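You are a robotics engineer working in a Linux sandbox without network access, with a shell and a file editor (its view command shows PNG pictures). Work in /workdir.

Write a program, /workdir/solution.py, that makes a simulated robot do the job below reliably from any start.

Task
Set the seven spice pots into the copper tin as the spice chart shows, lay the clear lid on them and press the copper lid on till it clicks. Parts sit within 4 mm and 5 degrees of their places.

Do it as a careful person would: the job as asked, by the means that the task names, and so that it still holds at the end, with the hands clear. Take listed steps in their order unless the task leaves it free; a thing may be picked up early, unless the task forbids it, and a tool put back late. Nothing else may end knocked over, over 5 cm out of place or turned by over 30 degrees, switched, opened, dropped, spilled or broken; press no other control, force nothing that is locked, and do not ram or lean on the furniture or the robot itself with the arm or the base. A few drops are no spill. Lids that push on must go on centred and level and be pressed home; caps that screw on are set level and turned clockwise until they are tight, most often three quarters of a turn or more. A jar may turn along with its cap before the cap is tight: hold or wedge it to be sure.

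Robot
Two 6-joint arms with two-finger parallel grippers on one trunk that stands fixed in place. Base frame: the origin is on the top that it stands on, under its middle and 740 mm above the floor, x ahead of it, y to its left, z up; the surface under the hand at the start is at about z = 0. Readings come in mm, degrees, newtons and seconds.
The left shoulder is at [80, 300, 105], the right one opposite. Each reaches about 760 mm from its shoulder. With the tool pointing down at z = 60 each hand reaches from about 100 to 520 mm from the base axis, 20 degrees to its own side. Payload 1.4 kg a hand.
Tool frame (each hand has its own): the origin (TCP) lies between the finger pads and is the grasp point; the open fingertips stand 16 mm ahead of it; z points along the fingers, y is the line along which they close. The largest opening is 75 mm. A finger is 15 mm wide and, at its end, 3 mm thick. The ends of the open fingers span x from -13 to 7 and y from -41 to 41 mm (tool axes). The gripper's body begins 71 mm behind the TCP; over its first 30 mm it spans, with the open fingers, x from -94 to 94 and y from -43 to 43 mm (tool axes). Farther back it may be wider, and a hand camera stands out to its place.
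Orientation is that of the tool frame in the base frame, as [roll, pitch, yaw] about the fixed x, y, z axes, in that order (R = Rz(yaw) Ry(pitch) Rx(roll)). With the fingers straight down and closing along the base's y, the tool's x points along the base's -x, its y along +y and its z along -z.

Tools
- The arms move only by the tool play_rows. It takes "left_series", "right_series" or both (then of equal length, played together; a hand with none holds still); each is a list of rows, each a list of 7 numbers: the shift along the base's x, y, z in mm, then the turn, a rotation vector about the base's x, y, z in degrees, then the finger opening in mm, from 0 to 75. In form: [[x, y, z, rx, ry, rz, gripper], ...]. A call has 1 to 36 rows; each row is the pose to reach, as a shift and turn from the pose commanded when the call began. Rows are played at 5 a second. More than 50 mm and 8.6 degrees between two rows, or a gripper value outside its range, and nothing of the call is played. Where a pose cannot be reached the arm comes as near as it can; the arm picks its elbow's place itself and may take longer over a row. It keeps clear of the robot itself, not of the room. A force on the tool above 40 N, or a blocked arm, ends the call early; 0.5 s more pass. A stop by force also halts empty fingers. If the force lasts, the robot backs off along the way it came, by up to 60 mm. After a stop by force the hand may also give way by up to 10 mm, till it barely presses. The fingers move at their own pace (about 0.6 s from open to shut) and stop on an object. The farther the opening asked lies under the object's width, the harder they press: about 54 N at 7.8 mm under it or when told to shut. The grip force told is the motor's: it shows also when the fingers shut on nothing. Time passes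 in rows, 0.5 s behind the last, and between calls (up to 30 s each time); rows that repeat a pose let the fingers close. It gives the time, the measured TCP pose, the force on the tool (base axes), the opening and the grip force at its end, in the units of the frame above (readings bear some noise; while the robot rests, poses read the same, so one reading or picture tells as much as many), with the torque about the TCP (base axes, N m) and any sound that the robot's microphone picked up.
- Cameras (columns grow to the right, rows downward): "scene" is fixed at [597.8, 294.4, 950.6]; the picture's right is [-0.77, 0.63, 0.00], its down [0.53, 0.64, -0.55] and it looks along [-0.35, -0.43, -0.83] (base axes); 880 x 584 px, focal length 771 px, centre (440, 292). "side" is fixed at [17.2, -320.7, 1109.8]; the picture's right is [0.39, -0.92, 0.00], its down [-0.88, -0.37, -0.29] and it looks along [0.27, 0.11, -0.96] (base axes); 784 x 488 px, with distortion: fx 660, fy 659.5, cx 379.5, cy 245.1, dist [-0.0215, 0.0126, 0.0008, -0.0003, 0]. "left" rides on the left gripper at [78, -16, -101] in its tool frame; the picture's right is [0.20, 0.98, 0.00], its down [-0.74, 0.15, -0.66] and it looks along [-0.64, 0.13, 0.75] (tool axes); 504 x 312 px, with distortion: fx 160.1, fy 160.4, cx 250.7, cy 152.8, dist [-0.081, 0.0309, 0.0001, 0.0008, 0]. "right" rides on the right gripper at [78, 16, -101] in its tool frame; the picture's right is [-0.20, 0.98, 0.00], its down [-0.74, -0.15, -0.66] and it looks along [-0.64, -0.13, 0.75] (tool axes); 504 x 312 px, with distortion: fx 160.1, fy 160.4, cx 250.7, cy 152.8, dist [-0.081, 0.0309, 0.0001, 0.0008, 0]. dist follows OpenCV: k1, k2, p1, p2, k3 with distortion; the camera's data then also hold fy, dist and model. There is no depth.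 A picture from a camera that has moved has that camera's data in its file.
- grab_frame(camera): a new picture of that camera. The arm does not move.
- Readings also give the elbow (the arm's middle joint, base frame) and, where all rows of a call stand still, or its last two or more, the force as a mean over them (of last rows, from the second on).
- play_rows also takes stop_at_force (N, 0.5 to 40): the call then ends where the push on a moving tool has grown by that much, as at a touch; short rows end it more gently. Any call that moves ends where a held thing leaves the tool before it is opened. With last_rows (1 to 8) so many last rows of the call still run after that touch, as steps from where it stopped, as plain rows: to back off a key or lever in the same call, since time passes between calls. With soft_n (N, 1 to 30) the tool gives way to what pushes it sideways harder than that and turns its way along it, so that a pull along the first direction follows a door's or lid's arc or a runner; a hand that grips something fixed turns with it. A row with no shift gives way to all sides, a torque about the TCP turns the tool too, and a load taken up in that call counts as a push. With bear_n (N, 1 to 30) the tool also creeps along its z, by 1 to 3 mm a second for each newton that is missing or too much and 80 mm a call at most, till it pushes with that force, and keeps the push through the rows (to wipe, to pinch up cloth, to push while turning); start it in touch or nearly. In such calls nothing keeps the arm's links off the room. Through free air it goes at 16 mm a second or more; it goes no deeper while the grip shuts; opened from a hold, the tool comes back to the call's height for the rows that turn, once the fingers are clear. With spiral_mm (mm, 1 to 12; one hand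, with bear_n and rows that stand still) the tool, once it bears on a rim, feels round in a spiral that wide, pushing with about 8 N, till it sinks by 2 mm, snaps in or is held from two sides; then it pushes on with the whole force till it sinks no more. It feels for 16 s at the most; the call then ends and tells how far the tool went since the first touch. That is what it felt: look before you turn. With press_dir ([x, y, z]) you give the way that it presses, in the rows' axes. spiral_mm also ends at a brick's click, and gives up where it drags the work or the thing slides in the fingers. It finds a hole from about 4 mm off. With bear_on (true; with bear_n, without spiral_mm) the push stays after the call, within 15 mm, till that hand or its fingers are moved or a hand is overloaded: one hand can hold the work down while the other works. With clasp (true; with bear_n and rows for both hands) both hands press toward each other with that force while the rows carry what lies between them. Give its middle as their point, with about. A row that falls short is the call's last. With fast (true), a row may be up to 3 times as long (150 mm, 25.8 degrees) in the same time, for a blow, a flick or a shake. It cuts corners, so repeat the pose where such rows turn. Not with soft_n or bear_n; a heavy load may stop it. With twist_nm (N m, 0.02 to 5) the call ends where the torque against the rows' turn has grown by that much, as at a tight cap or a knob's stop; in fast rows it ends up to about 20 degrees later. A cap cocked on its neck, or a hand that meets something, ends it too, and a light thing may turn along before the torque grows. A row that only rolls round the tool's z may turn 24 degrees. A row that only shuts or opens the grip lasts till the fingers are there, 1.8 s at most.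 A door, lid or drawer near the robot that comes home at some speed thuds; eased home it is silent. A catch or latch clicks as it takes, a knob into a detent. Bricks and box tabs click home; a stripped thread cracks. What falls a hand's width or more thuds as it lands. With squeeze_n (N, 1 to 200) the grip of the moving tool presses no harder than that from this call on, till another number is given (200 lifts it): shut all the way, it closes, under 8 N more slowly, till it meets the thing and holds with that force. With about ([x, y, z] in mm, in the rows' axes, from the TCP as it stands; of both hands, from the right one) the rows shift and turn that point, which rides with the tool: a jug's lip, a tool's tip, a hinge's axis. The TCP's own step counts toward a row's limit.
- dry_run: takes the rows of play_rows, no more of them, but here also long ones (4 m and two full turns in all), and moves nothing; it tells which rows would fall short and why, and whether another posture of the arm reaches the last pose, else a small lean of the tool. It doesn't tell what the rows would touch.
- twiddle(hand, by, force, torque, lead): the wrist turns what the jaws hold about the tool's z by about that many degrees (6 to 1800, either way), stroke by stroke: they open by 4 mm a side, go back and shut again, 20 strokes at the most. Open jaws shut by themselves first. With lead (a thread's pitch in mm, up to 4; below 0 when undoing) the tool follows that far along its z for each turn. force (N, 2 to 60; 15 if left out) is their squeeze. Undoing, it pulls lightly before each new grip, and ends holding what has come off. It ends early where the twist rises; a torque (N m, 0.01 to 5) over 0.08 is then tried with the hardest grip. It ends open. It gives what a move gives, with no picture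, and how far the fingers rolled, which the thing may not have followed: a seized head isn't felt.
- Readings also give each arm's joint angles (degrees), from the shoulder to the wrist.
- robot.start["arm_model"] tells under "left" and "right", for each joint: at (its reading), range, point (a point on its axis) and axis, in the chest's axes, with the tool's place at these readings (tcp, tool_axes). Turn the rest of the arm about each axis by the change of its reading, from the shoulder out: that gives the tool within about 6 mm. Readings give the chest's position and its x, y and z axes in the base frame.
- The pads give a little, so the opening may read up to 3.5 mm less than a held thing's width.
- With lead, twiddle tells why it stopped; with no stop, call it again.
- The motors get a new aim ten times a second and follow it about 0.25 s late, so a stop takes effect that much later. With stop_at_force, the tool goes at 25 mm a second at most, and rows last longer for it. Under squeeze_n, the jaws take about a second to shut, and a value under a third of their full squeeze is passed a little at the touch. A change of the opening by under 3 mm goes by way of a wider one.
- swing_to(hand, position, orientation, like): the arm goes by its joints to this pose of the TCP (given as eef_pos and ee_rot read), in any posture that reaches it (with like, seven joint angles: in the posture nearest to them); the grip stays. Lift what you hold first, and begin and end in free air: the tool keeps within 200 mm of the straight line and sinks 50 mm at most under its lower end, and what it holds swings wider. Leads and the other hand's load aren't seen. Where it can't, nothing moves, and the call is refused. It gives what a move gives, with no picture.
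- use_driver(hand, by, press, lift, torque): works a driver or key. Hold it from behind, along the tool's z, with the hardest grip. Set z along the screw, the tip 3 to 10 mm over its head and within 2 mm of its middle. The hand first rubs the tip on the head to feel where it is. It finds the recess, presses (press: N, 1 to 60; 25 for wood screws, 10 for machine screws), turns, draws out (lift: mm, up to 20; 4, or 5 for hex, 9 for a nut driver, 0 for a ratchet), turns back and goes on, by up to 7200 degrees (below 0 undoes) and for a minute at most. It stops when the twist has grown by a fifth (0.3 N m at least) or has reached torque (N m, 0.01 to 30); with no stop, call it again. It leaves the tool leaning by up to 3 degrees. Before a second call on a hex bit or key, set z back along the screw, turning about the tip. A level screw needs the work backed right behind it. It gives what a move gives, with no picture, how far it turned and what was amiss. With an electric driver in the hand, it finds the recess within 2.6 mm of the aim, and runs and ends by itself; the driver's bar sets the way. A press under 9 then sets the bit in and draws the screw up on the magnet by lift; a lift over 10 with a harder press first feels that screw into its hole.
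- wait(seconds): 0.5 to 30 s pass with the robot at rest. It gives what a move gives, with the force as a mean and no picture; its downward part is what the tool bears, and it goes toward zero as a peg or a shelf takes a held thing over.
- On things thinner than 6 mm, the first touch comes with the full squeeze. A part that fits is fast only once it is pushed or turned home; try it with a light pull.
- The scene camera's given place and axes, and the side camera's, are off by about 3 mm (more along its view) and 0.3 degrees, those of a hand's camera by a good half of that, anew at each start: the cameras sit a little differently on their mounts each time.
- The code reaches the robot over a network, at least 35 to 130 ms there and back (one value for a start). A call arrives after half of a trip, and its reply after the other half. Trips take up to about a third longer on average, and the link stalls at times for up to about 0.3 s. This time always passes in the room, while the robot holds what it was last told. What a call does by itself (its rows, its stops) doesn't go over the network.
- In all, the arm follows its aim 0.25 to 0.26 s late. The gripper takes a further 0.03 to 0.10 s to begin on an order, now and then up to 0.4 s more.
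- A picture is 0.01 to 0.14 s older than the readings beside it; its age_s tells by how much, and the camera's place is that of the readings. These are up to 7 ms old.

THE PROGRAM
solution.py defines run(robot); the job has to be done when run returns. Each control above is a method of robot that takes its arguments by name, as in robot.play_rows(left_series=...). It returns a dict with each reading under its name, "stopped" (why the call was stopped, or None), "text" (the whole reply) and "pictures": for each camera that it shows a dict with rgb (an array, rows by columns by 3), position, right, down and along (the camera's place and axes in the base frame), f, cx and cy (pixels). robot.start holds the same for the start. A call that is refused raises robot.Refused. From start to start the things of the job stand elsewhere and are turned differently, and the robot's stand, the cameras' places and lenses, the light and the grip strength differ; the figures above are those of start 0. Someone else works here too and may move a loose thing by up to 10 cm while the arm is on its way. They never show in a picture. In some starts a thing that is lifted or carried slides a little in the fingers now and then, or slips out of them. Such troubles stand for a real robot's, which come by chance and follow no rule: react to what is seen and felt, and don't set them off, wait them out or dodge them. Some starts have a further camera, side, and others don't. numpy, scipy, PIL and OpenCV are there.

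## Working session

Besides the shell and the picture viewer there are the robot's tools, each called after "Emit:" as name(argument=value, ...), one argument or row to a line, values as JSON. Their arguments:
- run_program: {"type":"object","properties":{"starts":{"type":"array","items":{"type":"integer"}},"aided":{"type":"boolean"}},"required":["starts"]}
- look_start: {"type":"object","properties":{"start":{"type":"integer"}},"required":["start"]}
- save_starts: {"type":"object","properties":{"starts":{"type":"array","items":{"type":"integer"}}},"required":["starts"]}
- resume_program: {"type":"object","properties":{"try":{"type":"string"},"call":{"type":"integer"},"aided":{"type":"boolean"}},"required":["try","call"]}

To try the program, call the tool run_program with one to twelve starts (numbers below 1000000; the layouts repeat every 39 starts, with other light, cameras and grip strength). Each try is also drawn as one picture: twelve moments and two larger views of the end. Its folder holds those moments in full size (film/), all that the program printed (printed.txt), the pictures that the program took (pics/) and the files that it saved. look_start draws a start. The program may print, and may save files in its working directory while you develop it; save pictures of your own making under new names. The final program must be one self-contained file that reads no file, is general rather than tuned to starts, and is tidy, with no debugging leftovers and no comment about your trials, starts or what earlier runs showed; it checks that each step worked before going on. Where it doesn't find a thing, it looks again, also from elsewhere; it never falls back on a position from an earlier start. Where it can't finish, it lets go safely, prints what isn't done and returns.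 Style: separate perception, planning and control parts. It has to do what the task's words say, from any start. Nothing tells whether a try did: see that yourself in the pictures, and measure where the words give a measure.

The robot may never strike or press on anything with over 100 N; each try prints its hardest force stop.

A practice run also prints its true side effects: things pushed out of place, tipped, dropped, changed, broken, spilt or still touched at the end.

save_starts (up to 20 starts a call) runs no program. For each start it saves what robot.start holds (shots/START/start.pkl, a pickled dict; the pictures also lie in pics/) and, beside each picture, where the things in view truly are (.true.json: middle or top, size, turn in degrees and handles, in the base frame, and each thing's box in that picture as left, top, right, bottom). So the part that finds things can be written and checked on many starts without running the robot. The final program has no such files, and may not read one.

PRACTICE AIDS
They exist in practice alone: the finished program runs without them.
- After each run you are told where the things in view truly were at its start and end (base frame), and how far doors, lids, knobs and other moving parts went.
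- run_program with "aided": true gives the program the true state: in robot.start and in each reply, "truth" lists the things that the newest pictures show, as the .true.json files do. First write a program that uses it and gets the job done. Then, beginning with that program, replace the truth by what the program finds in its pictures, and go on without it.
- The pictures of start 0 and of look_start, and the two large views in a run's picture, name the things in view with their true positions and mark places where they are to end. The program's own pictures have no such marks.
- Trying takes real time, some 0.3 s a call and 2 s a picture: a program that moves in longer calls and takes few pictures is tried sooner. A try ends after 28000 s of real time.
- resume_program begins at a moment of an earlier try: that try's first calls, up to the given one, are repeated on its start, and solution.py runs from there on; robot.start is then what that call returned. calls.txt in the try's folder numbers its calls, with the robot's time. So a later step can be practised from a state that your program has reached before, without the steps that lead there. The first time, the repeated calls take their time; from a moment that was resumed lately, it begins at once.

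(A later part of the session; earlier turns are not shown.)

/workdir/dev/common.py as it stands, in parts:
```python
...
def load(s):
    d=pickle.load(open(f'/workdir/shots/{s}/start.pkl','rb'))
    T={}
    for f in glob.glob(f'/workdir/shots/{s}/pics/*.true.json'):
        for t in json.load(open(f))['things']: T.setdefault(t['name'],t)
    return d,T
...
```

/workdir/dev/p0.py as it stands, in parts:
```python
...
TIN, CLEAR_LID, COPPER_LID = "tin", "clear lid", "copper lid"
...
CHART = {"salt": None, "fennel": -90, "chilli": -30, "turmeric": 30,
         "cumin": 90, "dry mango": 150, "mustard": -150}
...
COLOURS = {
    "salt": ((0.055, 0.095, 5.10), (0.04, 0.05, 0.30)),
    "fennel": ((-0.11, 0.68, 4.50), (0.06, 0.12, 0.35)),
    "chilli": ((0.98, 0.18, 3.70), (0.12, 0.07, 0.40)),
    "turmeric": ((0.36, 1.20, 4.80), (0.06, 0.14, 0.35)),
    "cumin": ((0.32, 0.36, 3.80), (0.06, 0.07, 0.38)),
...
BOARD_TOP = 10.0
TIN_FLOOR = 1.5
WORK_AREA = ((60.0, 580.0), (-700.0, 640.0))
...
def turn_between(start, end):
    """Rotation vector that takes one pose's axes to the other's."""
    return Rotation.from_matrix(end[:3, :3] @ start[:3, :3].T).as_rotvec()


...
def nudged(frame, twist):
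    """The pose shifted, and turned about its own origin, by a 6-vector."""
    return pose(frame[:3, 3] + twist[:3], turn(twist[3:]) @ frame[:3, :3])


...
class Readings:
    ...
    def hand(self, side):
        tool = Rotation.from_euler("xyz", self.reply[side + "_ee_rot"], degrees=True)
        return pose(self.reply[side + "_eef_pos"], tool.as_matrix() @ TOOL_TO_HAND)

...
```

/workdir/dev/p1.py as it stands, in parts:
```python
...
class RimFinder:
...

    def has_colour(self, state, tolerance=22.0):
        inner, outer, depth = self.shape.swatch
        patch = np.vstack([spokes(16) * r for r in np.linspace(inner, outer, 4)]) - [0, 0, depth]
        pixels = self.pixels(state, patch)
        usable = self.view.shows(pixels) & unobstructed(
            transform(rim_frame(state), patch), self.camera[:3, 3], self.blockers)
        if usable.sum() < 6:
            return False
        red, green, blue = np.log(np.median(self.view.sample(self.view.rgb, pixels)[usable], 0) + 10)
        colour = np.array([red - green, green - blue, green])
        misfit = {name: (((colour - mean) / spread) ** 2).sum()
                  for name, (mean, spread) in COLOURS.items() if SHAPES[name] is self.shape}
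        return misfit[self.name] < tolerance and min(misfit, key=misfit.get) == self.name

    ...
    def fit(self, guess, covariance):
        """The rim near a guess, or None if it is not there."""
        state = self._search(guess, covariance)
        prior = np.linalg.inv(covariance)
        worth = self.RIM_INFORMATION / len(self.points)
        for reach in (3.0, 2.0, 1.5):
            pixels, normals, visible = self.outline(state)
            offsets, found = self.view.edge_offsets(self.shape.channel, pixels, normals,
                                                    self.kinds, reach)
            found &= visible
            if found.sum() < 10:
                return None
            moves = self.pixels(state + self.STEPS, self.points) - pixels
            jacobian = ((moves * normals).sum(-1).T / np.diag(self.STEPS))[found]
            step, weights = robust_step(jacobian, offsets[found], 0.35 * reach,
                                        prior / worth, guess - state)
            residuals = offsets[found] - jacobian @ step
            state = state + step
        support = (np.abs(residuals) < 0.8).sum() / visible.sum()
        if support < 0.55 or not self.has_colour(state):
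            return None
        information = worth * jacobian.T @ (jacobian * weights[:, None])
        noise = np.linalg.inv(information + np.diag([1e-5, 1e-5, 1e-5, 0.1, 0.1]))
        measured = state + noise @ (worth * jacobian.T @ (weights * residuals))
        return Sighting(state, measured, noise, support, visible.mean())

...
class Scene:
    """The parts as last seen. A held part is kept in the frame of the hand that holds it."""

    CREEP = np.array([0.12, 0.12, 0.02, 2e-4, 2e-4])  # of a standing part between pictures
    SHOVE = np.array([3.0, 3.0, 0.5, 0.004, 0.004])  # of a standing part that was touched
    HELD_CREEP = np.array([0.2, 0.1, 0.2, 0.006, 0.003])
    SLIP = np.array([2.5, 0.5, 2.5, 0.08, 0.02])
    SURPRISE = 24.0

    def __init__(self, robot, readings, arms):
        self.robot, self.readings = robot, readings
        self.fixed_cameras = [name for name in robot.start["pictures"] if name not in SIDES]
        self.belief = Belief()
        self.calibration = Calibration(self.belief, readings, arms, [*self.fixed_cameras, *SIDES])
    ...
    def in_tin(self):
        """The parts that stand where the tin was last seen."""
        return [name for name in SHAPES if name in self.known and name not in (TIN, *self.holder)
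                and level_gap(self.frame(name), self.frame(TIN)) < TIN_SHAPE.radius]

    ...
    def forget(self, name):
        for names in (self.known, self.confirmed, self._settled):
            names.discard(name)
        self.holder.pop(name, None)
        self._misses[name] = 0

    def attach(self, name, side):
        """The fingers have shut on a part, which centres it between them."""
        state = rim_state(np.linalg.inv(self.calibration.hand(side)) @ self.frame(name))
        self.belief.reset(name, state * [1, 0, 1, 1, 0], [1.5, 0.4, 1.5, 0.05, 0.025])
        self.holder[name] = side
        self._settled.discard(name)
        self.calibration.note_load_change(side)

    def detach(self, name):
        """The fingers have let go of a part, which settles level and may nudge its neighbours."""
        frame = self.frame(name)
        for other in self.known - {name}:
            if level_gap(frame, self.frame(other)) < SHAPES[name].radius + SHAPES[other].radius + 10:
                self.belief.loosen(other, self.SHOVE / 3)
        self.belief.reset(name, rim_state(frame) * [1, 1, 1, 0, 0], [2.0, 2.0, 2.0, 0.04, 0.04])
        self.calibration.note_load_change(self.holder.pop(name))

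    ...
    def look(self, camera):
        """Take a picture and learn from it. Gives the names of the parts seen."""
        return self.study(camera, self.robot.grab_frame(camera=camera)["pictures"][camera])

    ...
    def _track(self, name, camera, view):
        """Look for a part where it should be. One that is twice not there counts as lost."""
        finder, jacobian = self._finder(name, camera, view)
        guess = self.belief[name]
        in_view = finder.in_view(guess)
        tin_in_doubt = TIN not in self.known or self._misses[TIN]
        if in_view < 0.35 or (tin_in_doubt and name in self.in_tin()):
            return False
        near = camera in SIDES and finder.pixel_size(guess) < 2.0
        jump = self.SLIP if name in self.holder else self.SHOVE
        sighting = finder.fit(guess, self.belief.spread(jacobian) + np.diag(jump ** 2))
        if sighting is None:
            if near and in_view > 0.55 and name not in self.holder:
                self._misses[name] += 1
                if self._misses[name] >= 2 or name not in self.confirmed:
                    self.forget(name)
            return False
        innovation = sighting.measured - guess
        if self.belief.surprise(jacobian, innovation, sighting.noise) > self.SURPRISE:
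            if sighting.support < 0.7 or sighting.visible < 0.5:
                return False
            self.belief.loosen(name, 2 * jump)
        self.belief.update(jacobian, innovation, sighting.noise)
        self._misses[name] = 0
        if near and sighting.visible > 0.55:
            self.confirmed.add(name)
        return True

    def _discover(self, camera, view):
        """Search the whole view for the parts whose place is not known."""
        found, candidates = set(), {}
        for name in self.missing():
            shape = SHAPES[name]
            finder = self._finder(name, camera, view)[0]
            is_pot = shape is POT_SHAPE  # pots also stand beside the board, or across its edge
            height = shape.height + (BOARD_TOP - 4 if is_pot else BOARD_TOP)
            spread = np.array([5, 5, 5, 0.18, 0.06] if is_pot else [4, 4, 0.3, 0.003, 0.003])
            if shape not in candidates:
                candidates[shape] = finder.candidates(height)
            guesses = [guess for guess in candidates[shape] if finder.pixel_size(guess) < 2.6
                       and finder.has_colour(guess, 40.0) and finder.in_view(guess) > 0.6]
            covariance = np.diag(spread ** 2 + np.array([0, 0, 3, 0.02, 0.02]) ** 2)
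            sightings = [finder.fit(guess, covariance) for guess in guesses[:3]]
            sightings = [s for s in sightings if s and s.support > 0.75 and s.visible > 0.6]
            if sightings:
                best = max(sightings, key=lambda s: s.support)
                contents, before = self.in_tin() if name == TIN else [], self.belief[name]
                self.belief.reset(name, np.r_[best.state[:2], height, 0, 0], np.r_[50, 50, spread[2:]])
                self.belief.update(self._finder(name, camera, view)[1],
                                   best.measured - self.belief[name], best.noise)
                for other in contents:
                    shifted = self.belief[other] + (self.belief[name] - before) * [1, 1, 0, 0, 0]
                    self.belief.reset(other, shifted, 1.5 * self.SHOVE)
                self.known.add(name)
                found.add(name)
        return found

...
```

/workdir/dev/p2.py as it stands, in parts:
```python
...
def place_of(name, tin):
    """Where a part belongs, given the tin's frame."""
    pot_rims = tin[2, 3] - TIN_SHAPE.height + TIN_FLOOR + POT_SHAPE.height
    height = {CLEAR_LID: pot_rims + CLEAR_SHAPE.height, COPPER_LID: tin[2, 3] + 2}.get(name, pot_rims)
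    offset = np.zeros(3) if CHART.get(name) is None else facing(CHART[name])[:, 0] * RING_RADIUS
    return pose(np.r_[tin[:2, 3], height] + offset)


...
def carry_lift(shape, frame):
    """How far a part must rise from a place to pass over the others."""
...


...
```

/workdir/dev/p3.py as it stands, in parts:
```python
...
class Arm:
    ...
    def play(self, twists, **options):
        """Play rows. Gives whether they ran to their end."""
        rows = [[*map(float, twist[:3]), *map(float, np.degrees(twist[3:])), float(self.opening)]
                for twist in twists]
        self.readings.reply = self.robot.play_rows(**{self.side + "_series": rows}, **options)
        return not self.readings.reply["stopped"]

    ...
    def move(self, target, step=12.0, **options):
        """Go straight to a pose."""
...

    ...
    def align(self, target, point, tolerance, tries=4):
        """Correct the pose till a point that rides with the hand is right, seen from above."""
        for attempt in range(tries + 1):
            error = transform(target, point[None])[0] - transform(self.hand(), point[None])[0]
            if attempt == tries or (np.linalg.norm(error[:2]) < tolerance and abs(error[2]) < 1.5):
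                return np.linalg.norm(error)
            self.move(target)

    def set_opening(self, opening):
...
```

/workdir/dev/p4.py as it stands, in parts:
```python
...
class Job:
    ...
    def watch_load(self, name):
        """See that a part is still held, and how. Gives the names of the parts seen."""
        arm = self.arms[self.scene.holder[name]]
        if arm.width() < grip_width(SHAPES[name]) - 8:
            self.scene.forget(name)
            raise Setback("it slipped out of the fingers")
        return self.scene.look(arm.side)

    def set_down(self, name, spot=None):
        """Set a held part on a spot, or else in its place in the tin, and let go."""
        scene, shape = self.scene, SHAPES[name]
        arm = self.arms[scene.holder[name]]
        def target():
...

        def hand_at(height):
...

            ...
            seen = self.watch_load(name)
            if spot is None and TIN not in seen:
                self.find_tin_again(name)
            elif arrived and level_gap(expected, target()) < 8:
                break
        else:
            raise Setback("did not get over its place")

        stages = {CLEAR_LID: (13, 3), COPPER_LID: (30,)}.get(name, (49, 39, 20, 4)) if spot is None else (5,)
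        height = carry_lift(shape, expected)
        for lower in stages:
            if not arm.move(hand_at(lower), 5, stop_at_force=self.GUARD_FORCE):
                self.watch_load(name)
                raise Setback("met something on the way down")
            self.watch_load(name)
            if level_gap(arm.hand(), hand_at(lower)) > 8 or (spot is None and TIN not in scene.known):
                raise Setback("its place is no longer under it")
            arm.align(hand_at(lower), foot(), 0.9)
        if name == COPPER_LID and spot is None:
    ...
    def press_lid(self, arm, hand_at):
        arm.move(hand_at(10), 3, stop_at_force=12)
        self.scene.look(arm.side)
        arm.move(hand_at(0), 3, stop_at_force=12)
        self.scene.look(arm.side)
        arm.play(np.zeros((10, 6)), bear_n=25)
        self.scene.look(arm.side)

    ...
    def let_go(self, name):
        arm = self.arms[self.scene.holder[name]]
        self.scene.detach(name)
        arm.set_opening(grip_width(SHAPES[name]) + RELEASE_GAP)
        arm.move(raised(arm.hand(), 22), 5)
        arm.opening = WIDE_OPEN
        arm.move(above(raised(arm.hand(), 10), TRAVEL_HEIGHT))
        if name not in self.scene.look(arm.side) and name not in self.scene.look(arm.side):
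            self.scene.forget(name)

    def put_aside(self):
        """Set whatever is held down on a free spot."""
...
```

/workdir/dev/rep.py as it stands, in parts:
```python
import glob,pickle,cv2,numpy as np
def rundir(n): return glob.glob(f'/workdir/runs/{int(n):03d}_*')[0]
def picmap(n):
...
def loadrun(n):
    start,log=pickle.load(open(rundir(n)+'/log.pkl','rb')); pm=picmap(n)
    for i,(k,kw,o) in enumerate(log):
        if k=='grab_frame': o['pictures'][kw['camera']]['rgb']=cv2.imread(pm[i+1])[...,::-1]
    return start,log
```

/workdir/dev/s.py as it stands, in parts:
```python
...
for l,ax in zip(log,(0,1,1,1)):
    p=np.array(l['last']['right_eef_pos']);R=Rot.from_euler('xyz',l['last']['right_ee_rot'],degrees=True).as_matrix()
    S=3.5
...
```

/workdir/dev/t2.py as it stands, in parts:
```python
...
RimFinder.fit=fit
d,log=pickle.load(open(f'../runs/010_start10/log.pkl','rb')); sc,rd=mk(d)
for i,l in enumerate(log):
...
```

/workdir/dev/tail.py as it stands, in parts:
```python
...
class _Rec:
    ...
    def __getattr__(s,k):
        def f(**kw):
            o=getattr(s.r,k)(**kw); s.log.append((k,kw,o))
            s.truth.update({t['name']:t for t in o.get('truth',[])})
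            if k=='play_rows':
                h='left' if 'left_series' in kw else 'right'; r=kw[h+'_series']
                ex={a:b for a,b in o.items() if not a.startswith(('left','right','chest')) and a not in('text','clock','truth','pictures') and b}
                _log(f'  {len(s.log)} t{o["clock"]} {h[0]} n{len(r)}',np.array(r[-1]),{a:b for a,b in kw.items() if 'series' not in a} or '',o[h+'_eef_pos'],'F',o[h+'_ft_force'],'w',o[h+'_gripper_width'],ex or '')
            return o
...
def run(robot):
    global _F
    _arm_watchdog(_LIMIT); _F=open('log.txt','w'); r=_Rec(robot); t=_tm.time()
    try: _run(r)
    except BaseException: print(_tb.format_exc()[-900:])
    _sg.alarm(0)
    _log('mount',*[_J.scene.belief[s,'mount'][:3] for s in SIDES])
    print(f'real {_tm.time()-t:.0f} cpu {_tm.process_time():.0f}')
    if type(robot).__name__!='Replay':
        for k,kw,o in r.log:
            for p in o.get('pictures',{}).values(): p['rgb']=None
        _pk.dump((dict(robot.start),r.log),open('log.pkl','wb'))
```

View /workdir/pics/a1.png

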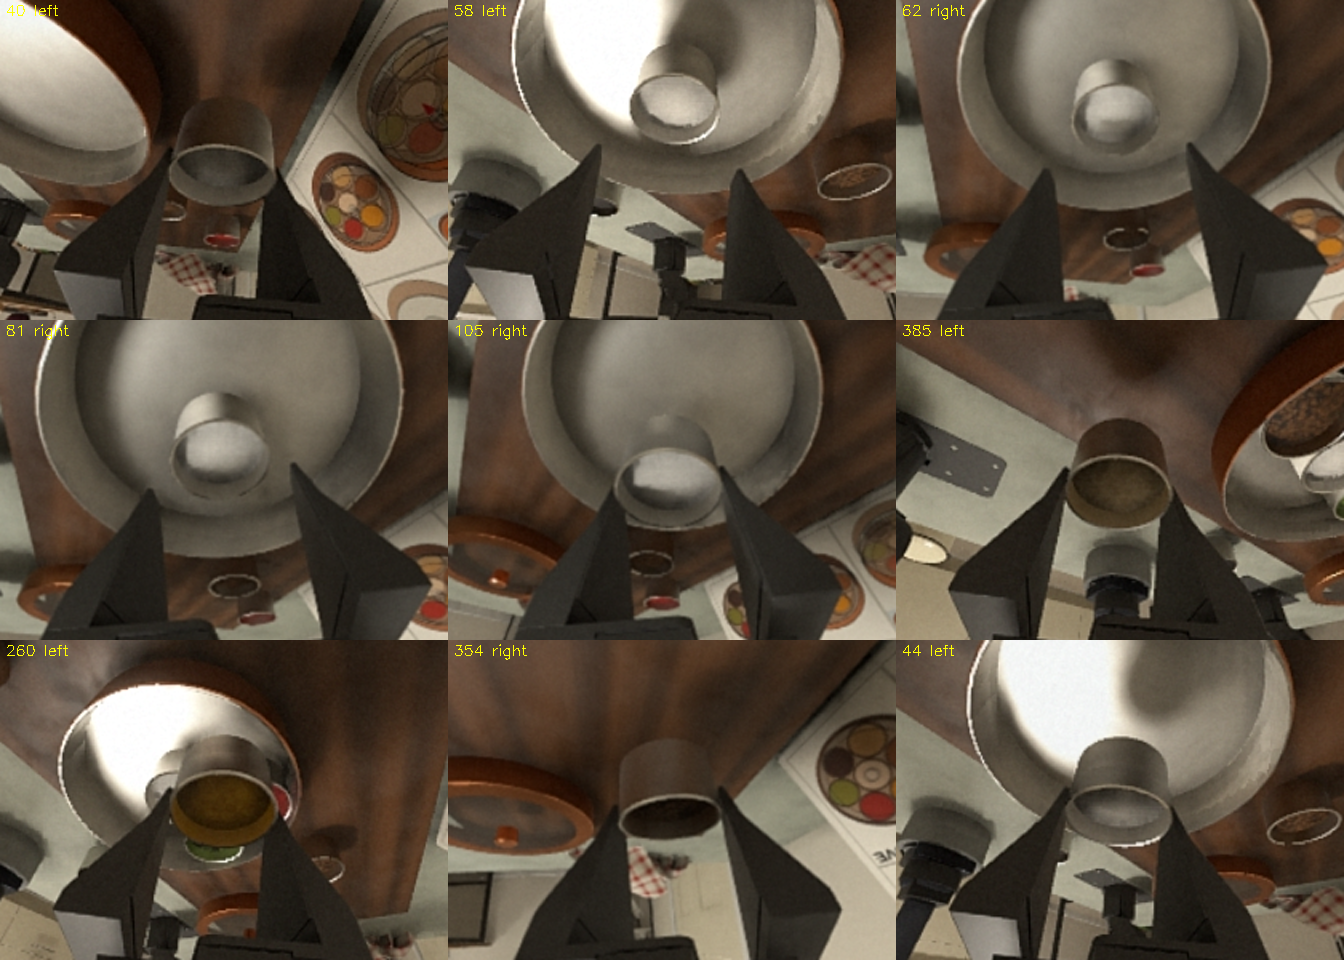

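```bash
cd /workdir/dev; sed -n 192,204p ../runs/011_start12/log.txt | cut -c1-170; cat > m1.py <<'E'
from rep import *
np.set_printoptions(precision=1,suppress=True,linewidth=200)
start,log=pickle.load(open(rundir(11)+'/log.pkl','rb'))
last=start; D=[]; prev={}
for k,kw,o in log:
    if k=='play_rows':
        h='left' if 'left_series' in kw else 'right'; r=np.array(kw[h+'_series'][-1][:3]); d=np.subtract(o[h+'_eef_pos'],last[h+'_eef_pos'])
        if 0.3<np.linalg.norm(r)<5 and h in prev: D.append(np.r_[r,d,prev[h]])
        prev[h]=d-r; last=o
D=np.array(D); print(len(D))
for a in range(3):
    print(a,np.linalg.lstsq(D[:,[a]],D[:,3+a],rcond=None)[0].round(2).tolist(), (D[:,3+a]-D[:,a]).std(), np.linalg.lstsq(D[:,[a,6+a]],D[:,3+a],rcond=None)[0].round(2).tolist())
print(log[53][2]['text'])
for i in (183,189): print([ (t['centre'],t['tilt']) for t in log[i][2].get('truth',[]) if 'fennel' in t['name']])
for r in ('010_start10','010_start13'):
    d,log=pickle.load(open(f'../runs/{r}/log.pkl','rb')); p=None
    for i,l in enumerate(log):
        for t in l['out']['truth']:
            if 'tin' in t['name'] and t['centre']!=p: p=t['centre']; print(r,i,l['last']['clock'],t, l['last']['left_eef_pos'],l['last']['right_eef_pos'])
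E
timeout 100 python3 m1.py
```

```text
LETGO salt sal[ 0.4  0.  -0. ] tin [280.2   2.6  56.1]
PLAN fennel [435.2 165.   45.9  -0.1  -0. ] left cost 0.0 lean 10 open 74 q [ 22.  29.  83.  66.  80. -80.] 
  179 t231.8 r n16 [ -34.8 -484.6   51.2   -5.8    2.5   14.1   75. ]  [246.2, -463.4, 157.3] F [-0.6, 1.5, -1.9] w 74.8 
  180 t237.0 l n23 [ 180.3 -268.4  -45.3    0.9   -1.4 -129.3   73.6]  [429.3, 181.3, 106.2] F [-3.6, 1.5, -0.4] w 75.0 
  181 t238.4 l n4 [ 17.2 -25.6  -4.3  -0.1  -0.1 -12.3  73.6]  [445.9, 156.4, 102.1] F [-3.1, 0.9, -0.4] w 75.0 
  182 look left dry,fen,tin,tur 
  183 t240.0 l n4 [  0.7  -0.2 -29.9   0.1   0.3  -0.7  73.6]  [446.3, 155.9, 73.3] F [-0.5, 0.4, 0.9] w 75.0 
  184 look left dry,fen,tur 
  185 t242.2 l n6 [  0.1   0.3 -23.   -0.1   0.1  -0.3  73.6] {'stop_at_force': 18.0} [447.5, 156.3, 50.1] F [-0.3, 0.7, 0.3] w 75.0 
  186 t243.2 l n2 [-1.1 -0.1  0.2  0.  -0.1  0.1 73.6]  [446.5, 156.2, 47.3] F [3.3, -0.8, 0.4] w 75.0 
  187 t244.2 l n2 [-0.1  0.   3.   0.  -0.1  0.1 73.6]  [447.2, 156.1, 50.4] F [-0.7, -0.3, -1.0] w 75.0 
  188 t245.9 l n2 [0. 0. 0. 0. 0. 0. 0.]  [446.7, 155.6, 50.6] F [0.0, -0.2, 0.2] w 54.6 
  189 t247.9 l n8 [-0.2  0.3 60.   0.  -0.   0.   0. ]  [446.9, 155.0, 95.0] F [1.0, 0.5, 1.1] w 0.0 {'stopped': 'stopped in row 7 (left hand): the held thing left the to
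77
0 [1.09] 0.641180959507793 [0.86, -0.33]
1 [1.1] 0.696911407352903 [0.87, -0.35]
2 [1.01] 1.2679270681096044 [0.54, -0.71]
clock: 77.6
left_eef_pos: [290.3, -7.4, 53.7]
left_ee_rot: [177.6, 20.1, 39.8]
left_ft_force: [-0.2, 0.8, 6.3]
left_torque: [0.07, 0.17, 0.01]
left_gripper_width: 53.9
left_gripper_force: 50.3
left_joint angles: [50.8, 23.6, 0.0, 91.2, 62.4, 70.0, -88.5]
left_elbow: [139.0, 203.0, 346.9]
right_eef_pos: [240.9, -460.5, 154.3]
right_ee_rot: [-178.6, 12.6, 143.0]
right_ft_force: [-0.6, 0.2, 0.0]
right_torque: [0.02, 0.03, 0.02]
right_gripper_width: 75.0
right_gripper_force: 0.2
right_joint angles: [-40.5, -8.4, 0.0, 104.8, 70.9, 90.7, -3.5]
right_elbow: [46.0, -287.9, 366.1]
left joints allow a turn about the tool's z of: [20.0, -210.0]
chest position: [-0.0, -0.1, 104.8]
chest axes: [[1.0, 0.0, 0.0001], [0.0, 1.0, 0.0], [-0.0001, 0.0, 1.0]]
[([445.0, 161.0, 28.0], 0)]
[([445.0, 161.0, 28.0], 0)]
010_start10 0 4.5 {'name': 'copper spice tin', 'centre': [290.0, 0.0, 33.0], 'size': [180.0, 180.0, 46.0], 'yaw': -90.0, 'tilt': 0, 'foot_top_z': [10.0, 56.0]} [197.7, 480.5, 169.6] [199.8, -479.9, 170.0]
010_start10 5 17.8 {'name': 'copper spice tin', 'centre': [243.0, -69.0, 33.0], 'size': [180.0, 180.0, 46.0], 'yaw': -87.0, 'tilt': 0, 'foot_top_z': [10.0, 56.0]} [197.7, 480.5, 169.7] [179.6, 11.3, 115.0]
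010_start13 0 4.6 {'name': 'copper spice tin', 'centre': [290.0, 0.0, 33.0], 'size': [180.0, 180.0, 46.0], 'yaw': -90.0, 'tilt': 0, 'foot_top_z': [10.0, 56.0]} [200.2, 481.9, 168.5] [199.9, -481.2, 168.9]
010_start13 14 37.5 {'name': 'copper spice tin', 'centre': [330.0, 37.0, 33.0], 'size': [180.0, 180.0, 46.0], 'yaw': -90.0, 'tilt': 0, 'foot_top_z': [10.0, 56.0]} [200.0, 481.7, 169.1] [199.0, -118.7, 102.4]
```

```bash
cd /workdir/dev; cat > ed.py <<'E'
def sub(f,a,b):
    s=open(f).read(); assert s.count(a)==1,(f,s.count(a),a); open(f,'w').write(s.replace(a,b))
E
cat > x.py <<'E'
from ed import sub
sub('p0.py','TIN_FLOOR = 1.5','TIN_FLOOR = 4.0')
sub('p1.py','''    def has_colour(self, state, tolerance=22.0):
''','''    def has_colour(self, state, tolerance=22.0, shaded=False):
        """Whether the colour tells this part from the others or, if shaded, at least fits it."""
''')
sub('p1.py','''        misfit = {name: (((colour''','''        if shaded:
            mean, spread = COLOURS[self.name]
            return (((colour - mean) / spread * [0.8, 0.7, 0.4]) ** 2).sum() < tolerance
        misfit = {name: (((colour''')
sub('p1.py','if support < 0.55 or not self.has_colour(state):','if support < 0.55:')
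sub('p1.py','''        if sighting is None:
            if near and in_view > 0.55 and name not in self.holder:
''','''        familiar = name in self.confirmed
        if not sighting or not (name in self.holder or finder.has_colour(sighting.state, shaded=familiar)):
            faint = name in CHART and name in self.in_tin() and finder.has_colour(guess, shaded=True)
            if near and in_view > 0.55 and name not in self.holder and not faint:
''')
sub('p1.py','if s and s.support > 0.75 and s.visible > 0.6]','''if s and s.support > 0.75 and s.visible > 0.6
                         and finder.has_colour(s.state)]''')
sub('p1.py','[1.5, 0.4, 1.5, 0.05, 0.025])','[0.8, 0.4, 0.8, 0.015, 0.01])')
sub('p1.py','HELD_CREEP = np.array([0.2, 0.1, 0.2, 0.006, 0.003])','HELD_CREEP = np.array([0.15, 0.05, 0.15, 0.003, 0.001])')
sub('p1.py','[2.0, 2.0, 2.0, 0.04, 0.04])','[1.2, 1.2, 1.0, 0.015, 0.015])')
sub('p2.py','COPPER_LID: tin[2, 3] + 2}','COPPER_LID: tin[2, 3] + 14}')
sub('p3.py','''            self.move(target)
''','''            hand = self.hand()
            self.move(nudged(hand, 0.8 * np.r_[target[:3, 3] - hand[:3, 3], turn_between(hand, target)]))
''')
sub('p3.py','abs(error[2]) < 1.5','abs(error[2]) < 2.5')
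sub('p4.py','''{CLEAR_LID: (13, 3), COPPER_LID: (30,)}.get(name, (49, 39, 20, 4)) if spot is None else (5,)
        height = carry_lift(shape, expected)
''','''{CLEAR_LID: (12, 3), COPPER_LID: (19,)}.get(name, (48, 40, 20, 4)) if spot is None else (5,)
''')
sub('p4.py','''        arm.move(hand_at(10), 3, stop_at_force=12)
        self.scene.look(arm.side)
        arm.move(hand_at(0), 3, stop_at_force=12)
        self.scene.look(arm.side)
        arm.play(np.zeros((10, 6)), bear_n=25)
''','''        self.scene.look(arm.side)
        arm.move(hand_at(0), 2, stop_at_force=10)
        self.scene.look(arm.side)
        arm.play(np.zeros((10, 6)), bear_n=28, press_dir=[0, 0, -1])
''')
sub('p4.py','''        if name not in self.scene.look(arm.side) and name not in self.scene.look(arm.side):
            self.scene.forget(name)

    def put_aside''','''        if name not in self.scene.look(arm.side):
            self.scene.look(arm.side)

    def put_aside''')
sub('tail.py',"print(_tb.format_exc()[-900:])","print(_tb.format_exc()[-400:])")
E
python3 x.py && ./build.sh 480; python3 - <<'E'
import sys; sys.path.insert(0,'/workdir/dev')
from common import *
print([s for s in range(39) if 'side' not in load(s)[0]['pictures']])
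E
```

```text
[]
```

Emit:
run_program(
  starts=[10,13,5],
  aided=true,
)

```text
start 10: the program ran to its end; ended at 184 s after 134 calls; force stops 0; side effects: none; picture: runs/012_start10/film.png
truly, at the start (base frame, mm): copper spice tin middle [290.0, 0.0, 33.0], turned -90.0 degrees; salt pot middle [118.0, -109.0, 18.0], turned 0.0 degrees; turmeric pot middle [372.0, 150.0, 28.0], turned -90.0 degrees; chilli pot middle [432.0, 63.0, 28.0], turned 90.0 degrees; fennel pot middle [126.0, 42.0, 18.0], turned -98.0 degrees; mustard pot middle [343.0, -170.0, 28.0], turned 108.0 degrees; dry mango pot middle [118.0, 181.0, 18.0], turned -91.0 degrees; cumin pot middle [437.0, -171.0, 28.0], turned 116.0 degrees; clear inner lid middle [323.0, 351.0, 19.0], turned 11.0 degrees; copper window lid middle [326.0, -333.0, 32.0], turned 2.0 degrees; saffron napkin middle [596.0, 391.0, 18.0], its own corners [[677.0, 476.0, 1.0], [582.0, 444.0, 1.0], [526.0, 393.0, 1.0], [648.0, 309.0, 2.0]], 30% lying open; red checked tea towel middle [409.0, -545.0, 27.0], its own corners [[535.0, -581.0, 5.0], [433.0, -544.0, 1.0], [270.0, -505.0, 3.0], [407.0, -472.0, 1.0]], 18% lying open; teak board middle [330.0, 0.0, 5.0], turned -90.0 degrees; spice chart middle [620.0, -51.0, 133.0], turned -90.0 degrees
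truly, at the end (base frame, mm): copper spice tin middle [290.0, 0.0, 33.0], turned -90.0 degrees; salt pot middle [296.0, -4.0, 32.0], turned -47.0 degrees; turmeric pot middle [372.0, 150.0, 28.0], turned -90.0 degrees; chilli pot middle [432.0, 63.0, 28.0], turned 90.0 degrees; fennel pot middle [126.0, 42.0, 18.0], turned -98.0 degrees; mustard pot middle [343.0, -170.0, 28.0], turned 108.0 degrees; dry mango pot middle [118.0, 181.0, 18.0], turned -91.0 degrees; cumin pot middle [437.0, -171.0, 28.0], turned 116.0 degrees; clear inner lid middle [323.0, 351.0, 19.0], turned 11.0 degrees; copper window lid middle [326.0, -333.0, 32.0], turned 2.0 degrees; red checked tea towel middle [409.0, -545.0, 27.0], its own corners [[535.0, -581.0, 5.0], [433.0, -544.0, 1.0], [270.0, -505.0, 3.0], [407.0, -472.0, 1.0]], 18% lying open; saffron napkin middle [596.0, 391.0, 18.0], its own corners [[677.0, 476.0, 1.0], [582.0, 444.0, 1.0], [526.0, 393.0, 1.0], [648.0, 309.0, 2.0]], 30% lying open
salt: not seen between the fingers
salt: not seen between the fingers
salt: not seen between the fingers
salt: not seen between the fingers
salt: not seen between the fingers
Stopped, salt: not seen between the fingers. Not done: salt, fennel, chilli, turmeric, cumin, dry mango, mustard, clear lid, copper lid.
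real 141 cpu 27

start 13: the program ran to its end; ended at 399 s after 294 calls; force stops 0; side effects: none; picture: runs/012_start13/film.png
truly, at the start (base frame, mm): copper spice tin middle [290.0, 0.0, 33.0], turned -90.0 degrees; salt pot middle [462.0, -199.0, 28.0], turned 73.0 degrees; turmeric pot middle [113.0, 142.0, 18.0], turned -40.0 degrees; chilli pot middle [431.0, -48.0, 28.0], turned 60.0 degrees; fennel pot middle [390.0, 249.0, 28.0], turned 94.0 degrees; mustard pot middle [114.0, -80.0, 18.0], turned 162.0 degrees; dry mango pot middle [124.0, 22.0, 18.0], turned -37.0 degrees; cumin pot middle [297.0, -154.0, 28.0], turned -177.0 degrees; clear inner lid middle [312.0, 393.0, 19.0], turned -170.0 degrees; copper window lid middle [293.0, -307.0, 32.0], turned 93.0 degrees; saffron napkin middle [596.0, 391.0, 18.0], its own corners [[677.0, 476.0, 1.0], [582.0, 444.0, 1.0], [526.0, 393.0, 1.0], [648.0, 309.0, 2.0]], 30% lying open; red checked tea towel middle [409.0, -545.0, 27.0], its own corners [[535.0, -581.0, 5.0], [433.0, -544.0, 1.0], [270.0, -505.0, 3.0], [407.0, -472.0, 1.0]], 18% lying open; teak board middle [330.0, 0.0, 5.0], turned -90.0 degrees; spice chart middle [616.0, -23.0, 133.0], turned -90.0 degrees
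truly, at the end (base frame, mm): copper spice tin middle [290.0, 1.0, 33.0], turned -90.0 degrees; salt pot middle [288.0, 2.0, 32.0], turned 61.0 degrees; turmeric pot middle [341.0, 28.0, 32.0], turned -22.0 degrees; chilli pot middle [341.0, -29.0, 32.0], turned 85.0 degrees; fennel pot middle [289.0, -58.0, 32.0], turned 113.0 degrees; mustard pot middle [239.0, -27.0, 32.0], turned 145.0 degrees; dry mango pot middle [238.0, 30.0, 32.0], turned -146.0 degrees; cumin pot middle [289.0, 59.0, 32.0], turned -16.0 degrees; clear inner lid middle [288.0, 0.0, 59.0], turned 130.0 degrees; copper window lid middle [290.0, 1.0, 69.0], turned 172.0 degrees; red checked tea towel middle [409.0, -545.0, 27.0], its own corners [[535.0, -581.0, 5.0], [433.0, -544.0, 1.0], [270.0, -505.0, 3.0], [407.0, -472.0, 1.0]], 18% lying open; saffron napkin middle [596.0, 391.0, 18.0], its own corners [[677.0, 476.0, 1.0], [582.0, 444.0, 1.0], [526.0, 393.0, 1.0], [648.0, 309.0, 2.0]], 30% lying open
copper lid: it slipped out of the fingers
copper lid: it slipped out of the fingers
real 298 cpu 23

start 5: the program ran to its end; ended at 403 s after 327 calls; force stops 0; side effects: none; picture: runs/012_start5/film.png
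truly, at the start (base frame, mm): copper spice tin middle [290.0, -100.0, 33.0], turned -90.0 degrees; salt pot middle [288.0, -250.0, 28.0], turned -90.0 degrees; turmeric pot middle [349.0, 80.0, 28.0], turned 14.0 degrees; chilli pot middle [454.0, -119.0, 28.0], turned 146.0 degrees; fennel pot middle [137.0, -154.0, 23.0], turned -56.0 degrees; mustard pot middle [186.0, -269.0, 28.0], turned -4.0 degrees; dry mango pot middle [113.0, 71.0, 18.0], turned -138.0 degrees; cumin pot middle [125.0, -60.0, 18.0], turned 48.0 degrees; clear inner lid middle [291.0, 275.0, 19.0], turned -132.0 degrees; copper window lid middle [310.0, -405.0, 32.0], turned -90.0 degrees; saffron napkin middle [596.0, 291.0, 18.0], its own corners [[677.0, 376.0, 1.0], [582.0, 344.0, 1.0], [526.0, 293.0, 1.0], [648.0, 209.0, 2.0]], 30% lying open; teak board middle [330.0, -100.0, 5.0], turned -90.0 degrees; spice chart middle [618.0, -136.0, 133.0], turned -88.0 degrees; red checked tea towel middle [409.0, -645.0, 27.0], its own corners [[535.0, -681.0, 5.0], [433.0, -644.0, 1.0], [270.0, -605.0, 3.0], [407.0, -572.0, 1.0]], 18% lying open
truly, at the end (base frame, mm): copper spice tin middle [291.0, -99.0, 33.0], turned -90.0 degrees; salt pot middle [290.0, -98.0, 32.0], turned -58.0 degrees; turmeric pot middle [341.0, -70.0, 32.0], turned 80.0 degrees; chilli pot middle [341.0, -130.0, 32.0], turned -172.0 degrees; fennel pot middle [290.0, -157.0, 32.0], turned 41.0 degrees; mustard pot middle [186.0, -269.0, 28.0], turned -4.0 degrees; dry mango pot middle [240.0, -69.0, 32.0], turned -120.0 degrees; cumin pot middle [292.0, -41.0, 32.0], turned 108.0 degrees; clear inner lid middle [291.0, 275.0, 19.0], turned -132.0 degrees; copper window lid middle [310.0, -405.0, 32.0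], turned -90.0 degrees; red checked tea towel middle [409.0, -645.0, 27.0], its own corners [[535.0, -681.0, 5.0], [433.0, -644.0, 1.0], [270.0, -605.0, 3.0], [407.0, -572.0, 1.0]], 18% lying open; teak board middle [330.0, -100.0, 5.0], turned -90.0 degrees; saffron napkin middle [596.0, 291.0, 18.0], its own corners [[677.0, 376.0, 1.0], [582.0, 344.0, 1.0], [526.0, 293.0, 1.0], [648.0, 209.0, 2.0]], 30% lying open
salt: it slipped out of the fingers
mustard: the fingers did not get down to it
mustard: the fingers did not get down to it
mustard: the fingers did not get down to it
mustard: the fingers did not get down to it
mustard: the fingers did not get down to it
mustard: the fingers did not get down to it
Stopped, mustard: the fingers did not get down to it. Not done: mustard, clear lid, copper lid.
real 299 cpu 30
```

```bash
cd /workdir/dev; sed -i 's|def rundir(n): .*|def rundir(n): a=str(n).split("_"); return glob.glob(f"/workdir/runs/{int(a[0]):03d}_start"+(a[1] if len(a)>1 else "*"))[0]|' rep.py; awk '/LETGO mustard/,0' ../runs/012_start13/log.txt | sed "s/'stop_at_force'/saf/; s/; the commanded pose is now the measured one//g" | cut -c1-190
```

```text
LETGO mustard sal[-2.6  0.7 -0.2] fen[ 0.6 -0.3 -0.9] chi[ 2.3 -0.6 -0.9] tur[ 1.8 -1.6 -1. ] cum[-0.1  0.2 -1. ] dry[-0.5  0.5 -0.9] mus[ 0.8  1.2 -0.9] tin [293.1  -1.1  56.8]
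  218 t296.6 r n10 [70.6 51.8  9.1 -9.8 12.2 23.8 75. ]  [304.6, 16.2, 111.4] F [-2.0, -1.3, -1.1] w 74.8 
  219 look right chi,cle,cum,dry,fen,mus,sal,tin,tur 
PLAN clear lid [315.9 391.6  14.1  -0.1  -0.1] left cost 0.0 lean 10 open 40 q [ -17.    3.  121.   57.   80. -101.] 
  220 t301.5 r n19 [ -68.9 -462.2   37.3   -2.3    5.2  -93.2   75. ]  [235.7, -446.5, 149.0] F [-0.6, 0.9, -0.2] w 74.8 
  221 t306.9 l n23 [  77.   -58.   -51.6   -3.7   -2.9 -123.5   40. ]  [313.7, 390.5, 101.6] F [-1.8, -0.1, -0.8] w 40.0 
  222 look left cle 
  223 t308.7 l n5 [ -0.2  -0.7 -46.   -0.5  -0.   -0.8  40. ]  [312.5, 390.4, 56.5] F [-0.1, 0.5, 0.8] w 40.0 
  224 look left cle 
  225 t309.9 l n2 [ 1.1 -0.3 -0.8 -0.3 -0.2  0.  40. ]  [313.1, 389.9, 55.3] F [-0.3, 0.3, 0.4] w 40.0 
  226 t311.8 l n6 [  0.7   0.2 -21.9  -0.2  -0.1   0.2  40. ] {saf: 18.0} [314.4, 390.7, 33.8] F [-0.3, 0.0, 0.4] w 40.0 
  227 t313.0 l n2 [0. 0. 0. 0. 0. 0. 0.]  [314.0, 390.4, 33.2] F [2.8, 0.9, 1.7] w 21.5 
  228 t315.2 l n8 [ 0.4 -0.  66.   0.  -0.  -0.   0. ]  [315.2, 390.5, 97.7] F [-0.2, 0.8, -2.1] w 21.5 
  229 look left cle  held [ -2.8   0.1 -19.2   9.9   0. ] off [ 23.9 393.3  23.7] tilt 0.2 ERR [ 0.9  0.3 -0.8] ttilt 0
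  230 t319.4 l n17 [ -23.3 -389.9    3.    -0.4   -0.1  -59.7    0. ]  [291.5, 0.0, 102.8] F [-1.2, 2.4, -1.7] w 21.5 
  231 look left cle,cop,tin  held [ -3.4   0.3 -19.1   9.9   0. ] off [ 0.5 -0.8 27.5] tilt 0.9 ERR [1.6 1.3 0. ] ttilt 1
  232 t321.3 l n5 [ -0.7   0.4 -15.5   0.9  -0.1  -0.3   0. ] {saf: 18.0} [290.0, -0.0, 87.0] F [-0.2, -0.7, -1.0] w 21.5 
  233 look left cle  held [ -3.5   0.3 -19.    9.9   0. ] off [-0.8 -0.4 11.7] tilt 0.5 ERR [ 0.2  0.6 -0.8] ttilt 1
  234 t322.5 l n2 [ 0.6  0.3  0.2 -0.1 -0.4  0.2  0. ]  [290.3, 0.4, 86.5] F [0.5, -1.4, -0.8] w 21.5 
  235 t323.7 l n3 [ 0.3 -0.1 -8.2 -0.3 -0.3  0.2  0. ] {saf: 18.0} [291.1, -0.1, 77.0] F [-0.6, 1.3, -0.4] w 21.5 
  236 look left cle,tin  held [ -3.5   0.3 -19.    9.9   0. ] off [1.1 0.4 1.8] tilt 0.6 ERR [1.1 1.4 0.3] ttilt 0
  237 t324.9 l n2 [-0.8 -0.2  0.9 -0.3  0.3  0.1  0. ]  [291.3, 0.1, 77.5] F [-0.8, 0.1, -1.2] w 21.5 
  238 t326.0 l n2 [-0.9 -0.4  0.5 -0.1  0.1 -0.1  0. ]  [291.0, -0.4, 78.2] F [-1.4, 1.5, -2.0] w 21.5 
  239 t327.0 l n2 [-0.7  0.  -0.  -0.1  0.1 -0.1  0. ]  [290.4, -0.6, 78.9] F [0.5, -0.4, -0.7] w 21.5 
  240 t328.2 l n3 [-0.3  0.2 -5.2 -0.1  0.1 -0.   0. ] {saf: 18.0} [290.2, 0.5, 75.0] F [1.1, -2.0, 3.6] w 21.5 
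  241 t329.9 l n2 [ 0.  0.  0.  0.  0.  0. 27.]  [290.3, 0.6, 75.0] F [0.0, 0.0, 0.3] w 27.5 
  242 t331.7 l n6 [ 0.2  0.2 22.  -0.   0.   0.  27. ]  [291.1, 0.1, 96.1] F [1.0, -0.2, 0.5] w 27.5 
  243 t333.2 l n2 [ 0.1  0.1 10.   0.  -0.  -0.  75. ]  [290.7, 0.2, 105.3] F [0.0, 0.4, -0.8] w 75.0 
  244 look left cop 
  245 look left cle,cop,tin 
LETGO clear lid cle[-0.5  0.2  0. ] sal[-1.7  1.  -0.7] fen[-0.  -0.9 -1. ] chi[ 1.6 -0.8 -1. ] tur[ 1.4 -1.8 -1.1] cum[-0.4  0.  -1.1] dry[-1.   0.5 -1. ] mus[-0.3  0.8 -0.8] tin [293.7  -0
PLAN copper lid [ 297.2 -308.2   35.9    0.2   -0.1] right cost 0.0 lean 10 open 40 q [ -5.  -6. 125.  60. 100.  85.] 
  246 t339.0 l n23 [-22.3 326.   32.8   4.2  -0.1 133.1  75. ]  [267.6, 325.8, 139.8] F [-0.6, -0.1, -0.8] w 75.0 
  247 t341.6 l n10 [-30.8 121.4  12.5  -0.    1.3  50.7  75. ]  [237.0, 447.1, 150.8] F [-0.3, -0.7, -0.7] w 75.0 
  248 t344.8 r n12 [ 54.9 140.9 -49.3  -4.1   0.2 -50.2  40. ]  [291.4, -303.7, 99.9] F [-1.0, -0.6, 0.0] w 39.8 
  249 look right cop 
  250 t346.4 r n4 [ -0.5  -1.7 -24.6  -0.2   0.1  -0.4  40. ]  [290.5, -305.8, 76.1] F [0.4, 1.1, 0.5] w 39.8 
  251 look right cop 
  252 t348.4 r n6 [  0.5  -0.5 -23.   -0.4  -0.1   0.   40. ] {saf: 18.0} [291.0, -307.1, 53.5] F [-1.2, 0.0, 1.4] w 39.8 
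  253 t349.6 r n2 [0. 0. 0. 0. 0. 0. 0.]  [291.1, -307.0, 53.3] F [-0.2, 0.5, 1.5] w 21.5 
  254 t351.9 r n8 [ 0.  -0.1 66.8  0.   0.  -0.   0. ]  [291.6, -307.2, 116.8] F [0.2, -0.5, -3.4] w 21.5 
  255 look right cop  held [ -3.9  -0.5 -19.2  10.1   0.2] off [   3.6 -307.3   28.5] tilt 0.6 ERR [ 0.6  0.7 -1.5] ttilt 0
  256 t354.2 r n16 [ -0.9 302.3   5.5   2.2  -0.7  78.    0. ]  [290.3, -189.7, 120.1] F [1.4, 1.0, 1.1] w 0.0 {'stopped': 'stopped in row 8 (right hand): the held thing left the tool', 'sto
SETBACK it slipped out of the fingers
  257 look scene cop NEW copper lid [ 295.6 -289.7   36.5    0.     0. ] 
PLAN copper lid [ 295.6 -289.7   36.5    0.     0. ] right cost 0.0 lean 10 open 40 q [ -1.  -6. 125.  61. 100.  89.] 
  258 t357.1 r n8 [ -1.  -98.  -20.2  -0.6   0.3 -30.6  40. ]  [288.6, -287.8, 99.2] F [1.0, 0.1, 0.3] w 40.0 
  259 look right cop 
  260 t358.5 r n3 [  1.1   0.9 -23.6   0.3  -0.5   0.1  40. ]  [289.6, -287.6, 76.0] F [2.7, 1.0, 0.4] w 40.0 
  261 look right cop 
  262 t360.5 r n6 [  0.1   0.3 -22.6  -0.1   0.3   0.3  40. ] {saf: 18.0} [289.7, -287.1, 54.0] F [0.6, 1.3, 1.0] w 40.0 
  263 t361.7 r n2 [0. 0. 0. 0. 0. 0. 0.]  [290.1, -287.0, 54.0] F [-1.5, 0.5, -0.3] w 21.5 
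  264 t363.9 r n8 [ 0.1 -0.2 66.3  0.  -0.   0.   0. ]  [289.8, -286.8, 118.7] F [0.0, -0.2, -1.1] w 0.0 
SETBACK it slipped out of the fingers
  265 look scene tin 
  266 look side tin 
  267 t365.2 r n16 [ 29.2 147.1  15.3  10.7   6.   71.6   0. ]  [290.0, -287.0, 118.6] F [0.6, 0.6, 1.1] w 0.0 {'stopped': 'stopped in row 1 (right hand): the held thing left the tool', 'sto
  268 look right cop NEW copper lid [ 302.1 -289.4   36.4   -0.    -0. ] 
PLAN copper lid [ 302.1 -289.4   36.4   -0.    -0. ] right cost 0.0 lean 10 open 40 q [ -1.  -5. 124.  61. 100.  89.] 
  269 t367.2 r n4 [  5.7  -0.1 -19.3  -0.1  -0.    0.2  40. ]  [294.9, -286.9, 100.3] F [-0.5, -0.8, 0.1] w 40.0 
  270 look right cop 
  271 t368.8 r n4 [  1.    0.1 -25.1  -0.1  -0.1   0.2  40. ]  [295.7, -287.1, 74.9] F [-0.5, -0.3, -1.0] w 40.0 
  272 look right cop 
  273 t370.8 r n6 [  0.    0.2 -21.6  -0.1  -0.1  -0.   40. ] {saf: 18.0} [296.7, -286.5, 53.2] F [-0.1, -0.4, 0.6] w 40.0 
  274 t371.8 r n2 [-0.8 -0.3  0.1 -0.   0.2 -0.2 40. ]  [295.6, -286.8, 52.8] F [2.6, -0.7, 0.6] w 40.0 
  275 t373.1 r n2 [0. 0. 0. 0. 0. 0. 0.]  [296.0, -286.8, 52.7] F [1.1, -1.1, 0.6] w 21.5 
  276 t375.3 r n8 [ 0.1 -0.2 66.2  0.  -0.   0.   0. ]  [294.8, -287.3, 117.4] F [-0.2, 0.6, -2.9] w 21.5 
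  277 look right cop  held [ -2.6  -0.6 -18.7  10.    0.4] off [   6.3 -289.    30.2] tilt 0.4 ERR [ 0.3  0.  -0.8] ttilt 0
  278 t379.3 r n16 [ -5.1 283.3   4.1   2.3  -0.5  78.1   0. ]  [290.0, -4.4, 122.4] F [0.4, 0.5, -0.9] w 21.5 
  279 look right cop,tin  held [ -3.1  -0.5 -18.7  10.    0.3] off [ 0.2 -0.3 32.5] tilt 0.3 ERR [-0.8  0.7 -0.5] ttilt 0
  280 t380.9 r n4 [ -0.2   0.5 -13.5   0.    0.3   0.1   0. ] {saf: 18.0} [289.7, -4.6, 108.2] F [-0.4, 0.0, -1.9] w 21.5 
  281 look right cop  held [ -3.3  -0.5 -18.5  10.    0.4] off [-0.4 -0.7 18.4] tilt 0.3 ERR [-0.4  0.2 -0.6] ttilt 0
  282 t382.1 r n2 [0.4 0.5 0.5 0.2 0.1 0.1 0. ]  [290.8, -3.4, 109.4] F [-0.9, -2.4, -3.0] w 21.5 
  283 t383.1 r n2 [-0.5 -0.4 -0.5 -0.1 -0.  -0.1  0. ]  [290.8, -3.4, 109.2] F [-0.2, -0.7, -2.1] w 21.5 
  284 t384.1 r n2 [-0.5 -0.4 -0.3 -0.1  0.  -0.1  0. ]  [290.8, -3.5, 109.2] F [-0.8, 0.2, -2.0] w 21.5 
  285 look right cop  held [ -3.6  -0.5 -18.5  10.    0.4] off [ 0.4  0.5 19.4] tilt 0.1 ERR [ 0.4  0.6 -0.6] ttilt 0
  286 t387.1 r n11 [ -0.5  -0.2 -19.4  -0.1   0.   -0.2   0. ] {saf: 10} [289.5, -4.0, 93.6] F [-0.4, -0.7, 0.9] w 21.5 {'stopped': "stopped in row 11 (right hand): the force on the tool cha
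  287 look right cop  held [ -3.6  -0.6 -18.5   9.9   0.4] off [-0.9 -0.3  3.8] tilt 0.1 ERR [ 0.1  0.7 -1.2] ttilt 0
  288 t389.9 r n10 [0. 0. 0. 0. 0. 0. 0.] {'bear_n': 28, 'press_dir': [0, 0, -1]} [289.0, -4.8, 88.2] F [-0.1, -0.4, 24.4] w 21.5 {'heard': 'snap'}
  289 look right cop  held [ -3.8  -0.8 -18.2  10.5   1.7] off [-1.6 -1.2 -1.3] tilt 0.7 ERR [-1.6 -1.3 -5.3] ttilt 0
  290 t391.3 r n2 [ 0.  0.  0.  0.  0.  0. 27.]  [289.1, -2.5, 87.8] F [-0.5, -1.0, 25.8] w 27.5 
  291 t393.1 r n6 [ 0.1 -0.4 22.  -0.  -0.  -0.  27. ]  [289.3, -3.4, 97.7] F [-1.4, -2.3, -0.8] w 27.5 
  292 t394.7 r n2 [ 0.  -0.2 10.   0.   0.   0.  75. ]  [289.8, -4.6, 106.1] F [0.3, 0.1, -0.6] w 75.0 
  293 look right cop 
LETGO copper lid cop[-1.2 -1.1  0.7] cle[-0.7 -0.1  0.2] sal[-2.2  0.6 -0.6] fen[-0.5 -1.3 -0.8] chi[ 1.1 -1.2 -0.9] tur[ 0.9 -2.2 -1.1] cum[-0.8 -0.4 -1. ] dry[-1.5  0.1 -0.9] mus[-0.8  0.4
  294 t398.5 r n15 [ -53.  -441.6   43.5    0.6    1.8  -28.2   75. ]  [236.9, -446.9, 151.7] F [-1.3, -0.6, -1.1] w 75.0 
mount [ 1.8 -0.7 -1.9] [-0.7 -0.8 -1.1]
```

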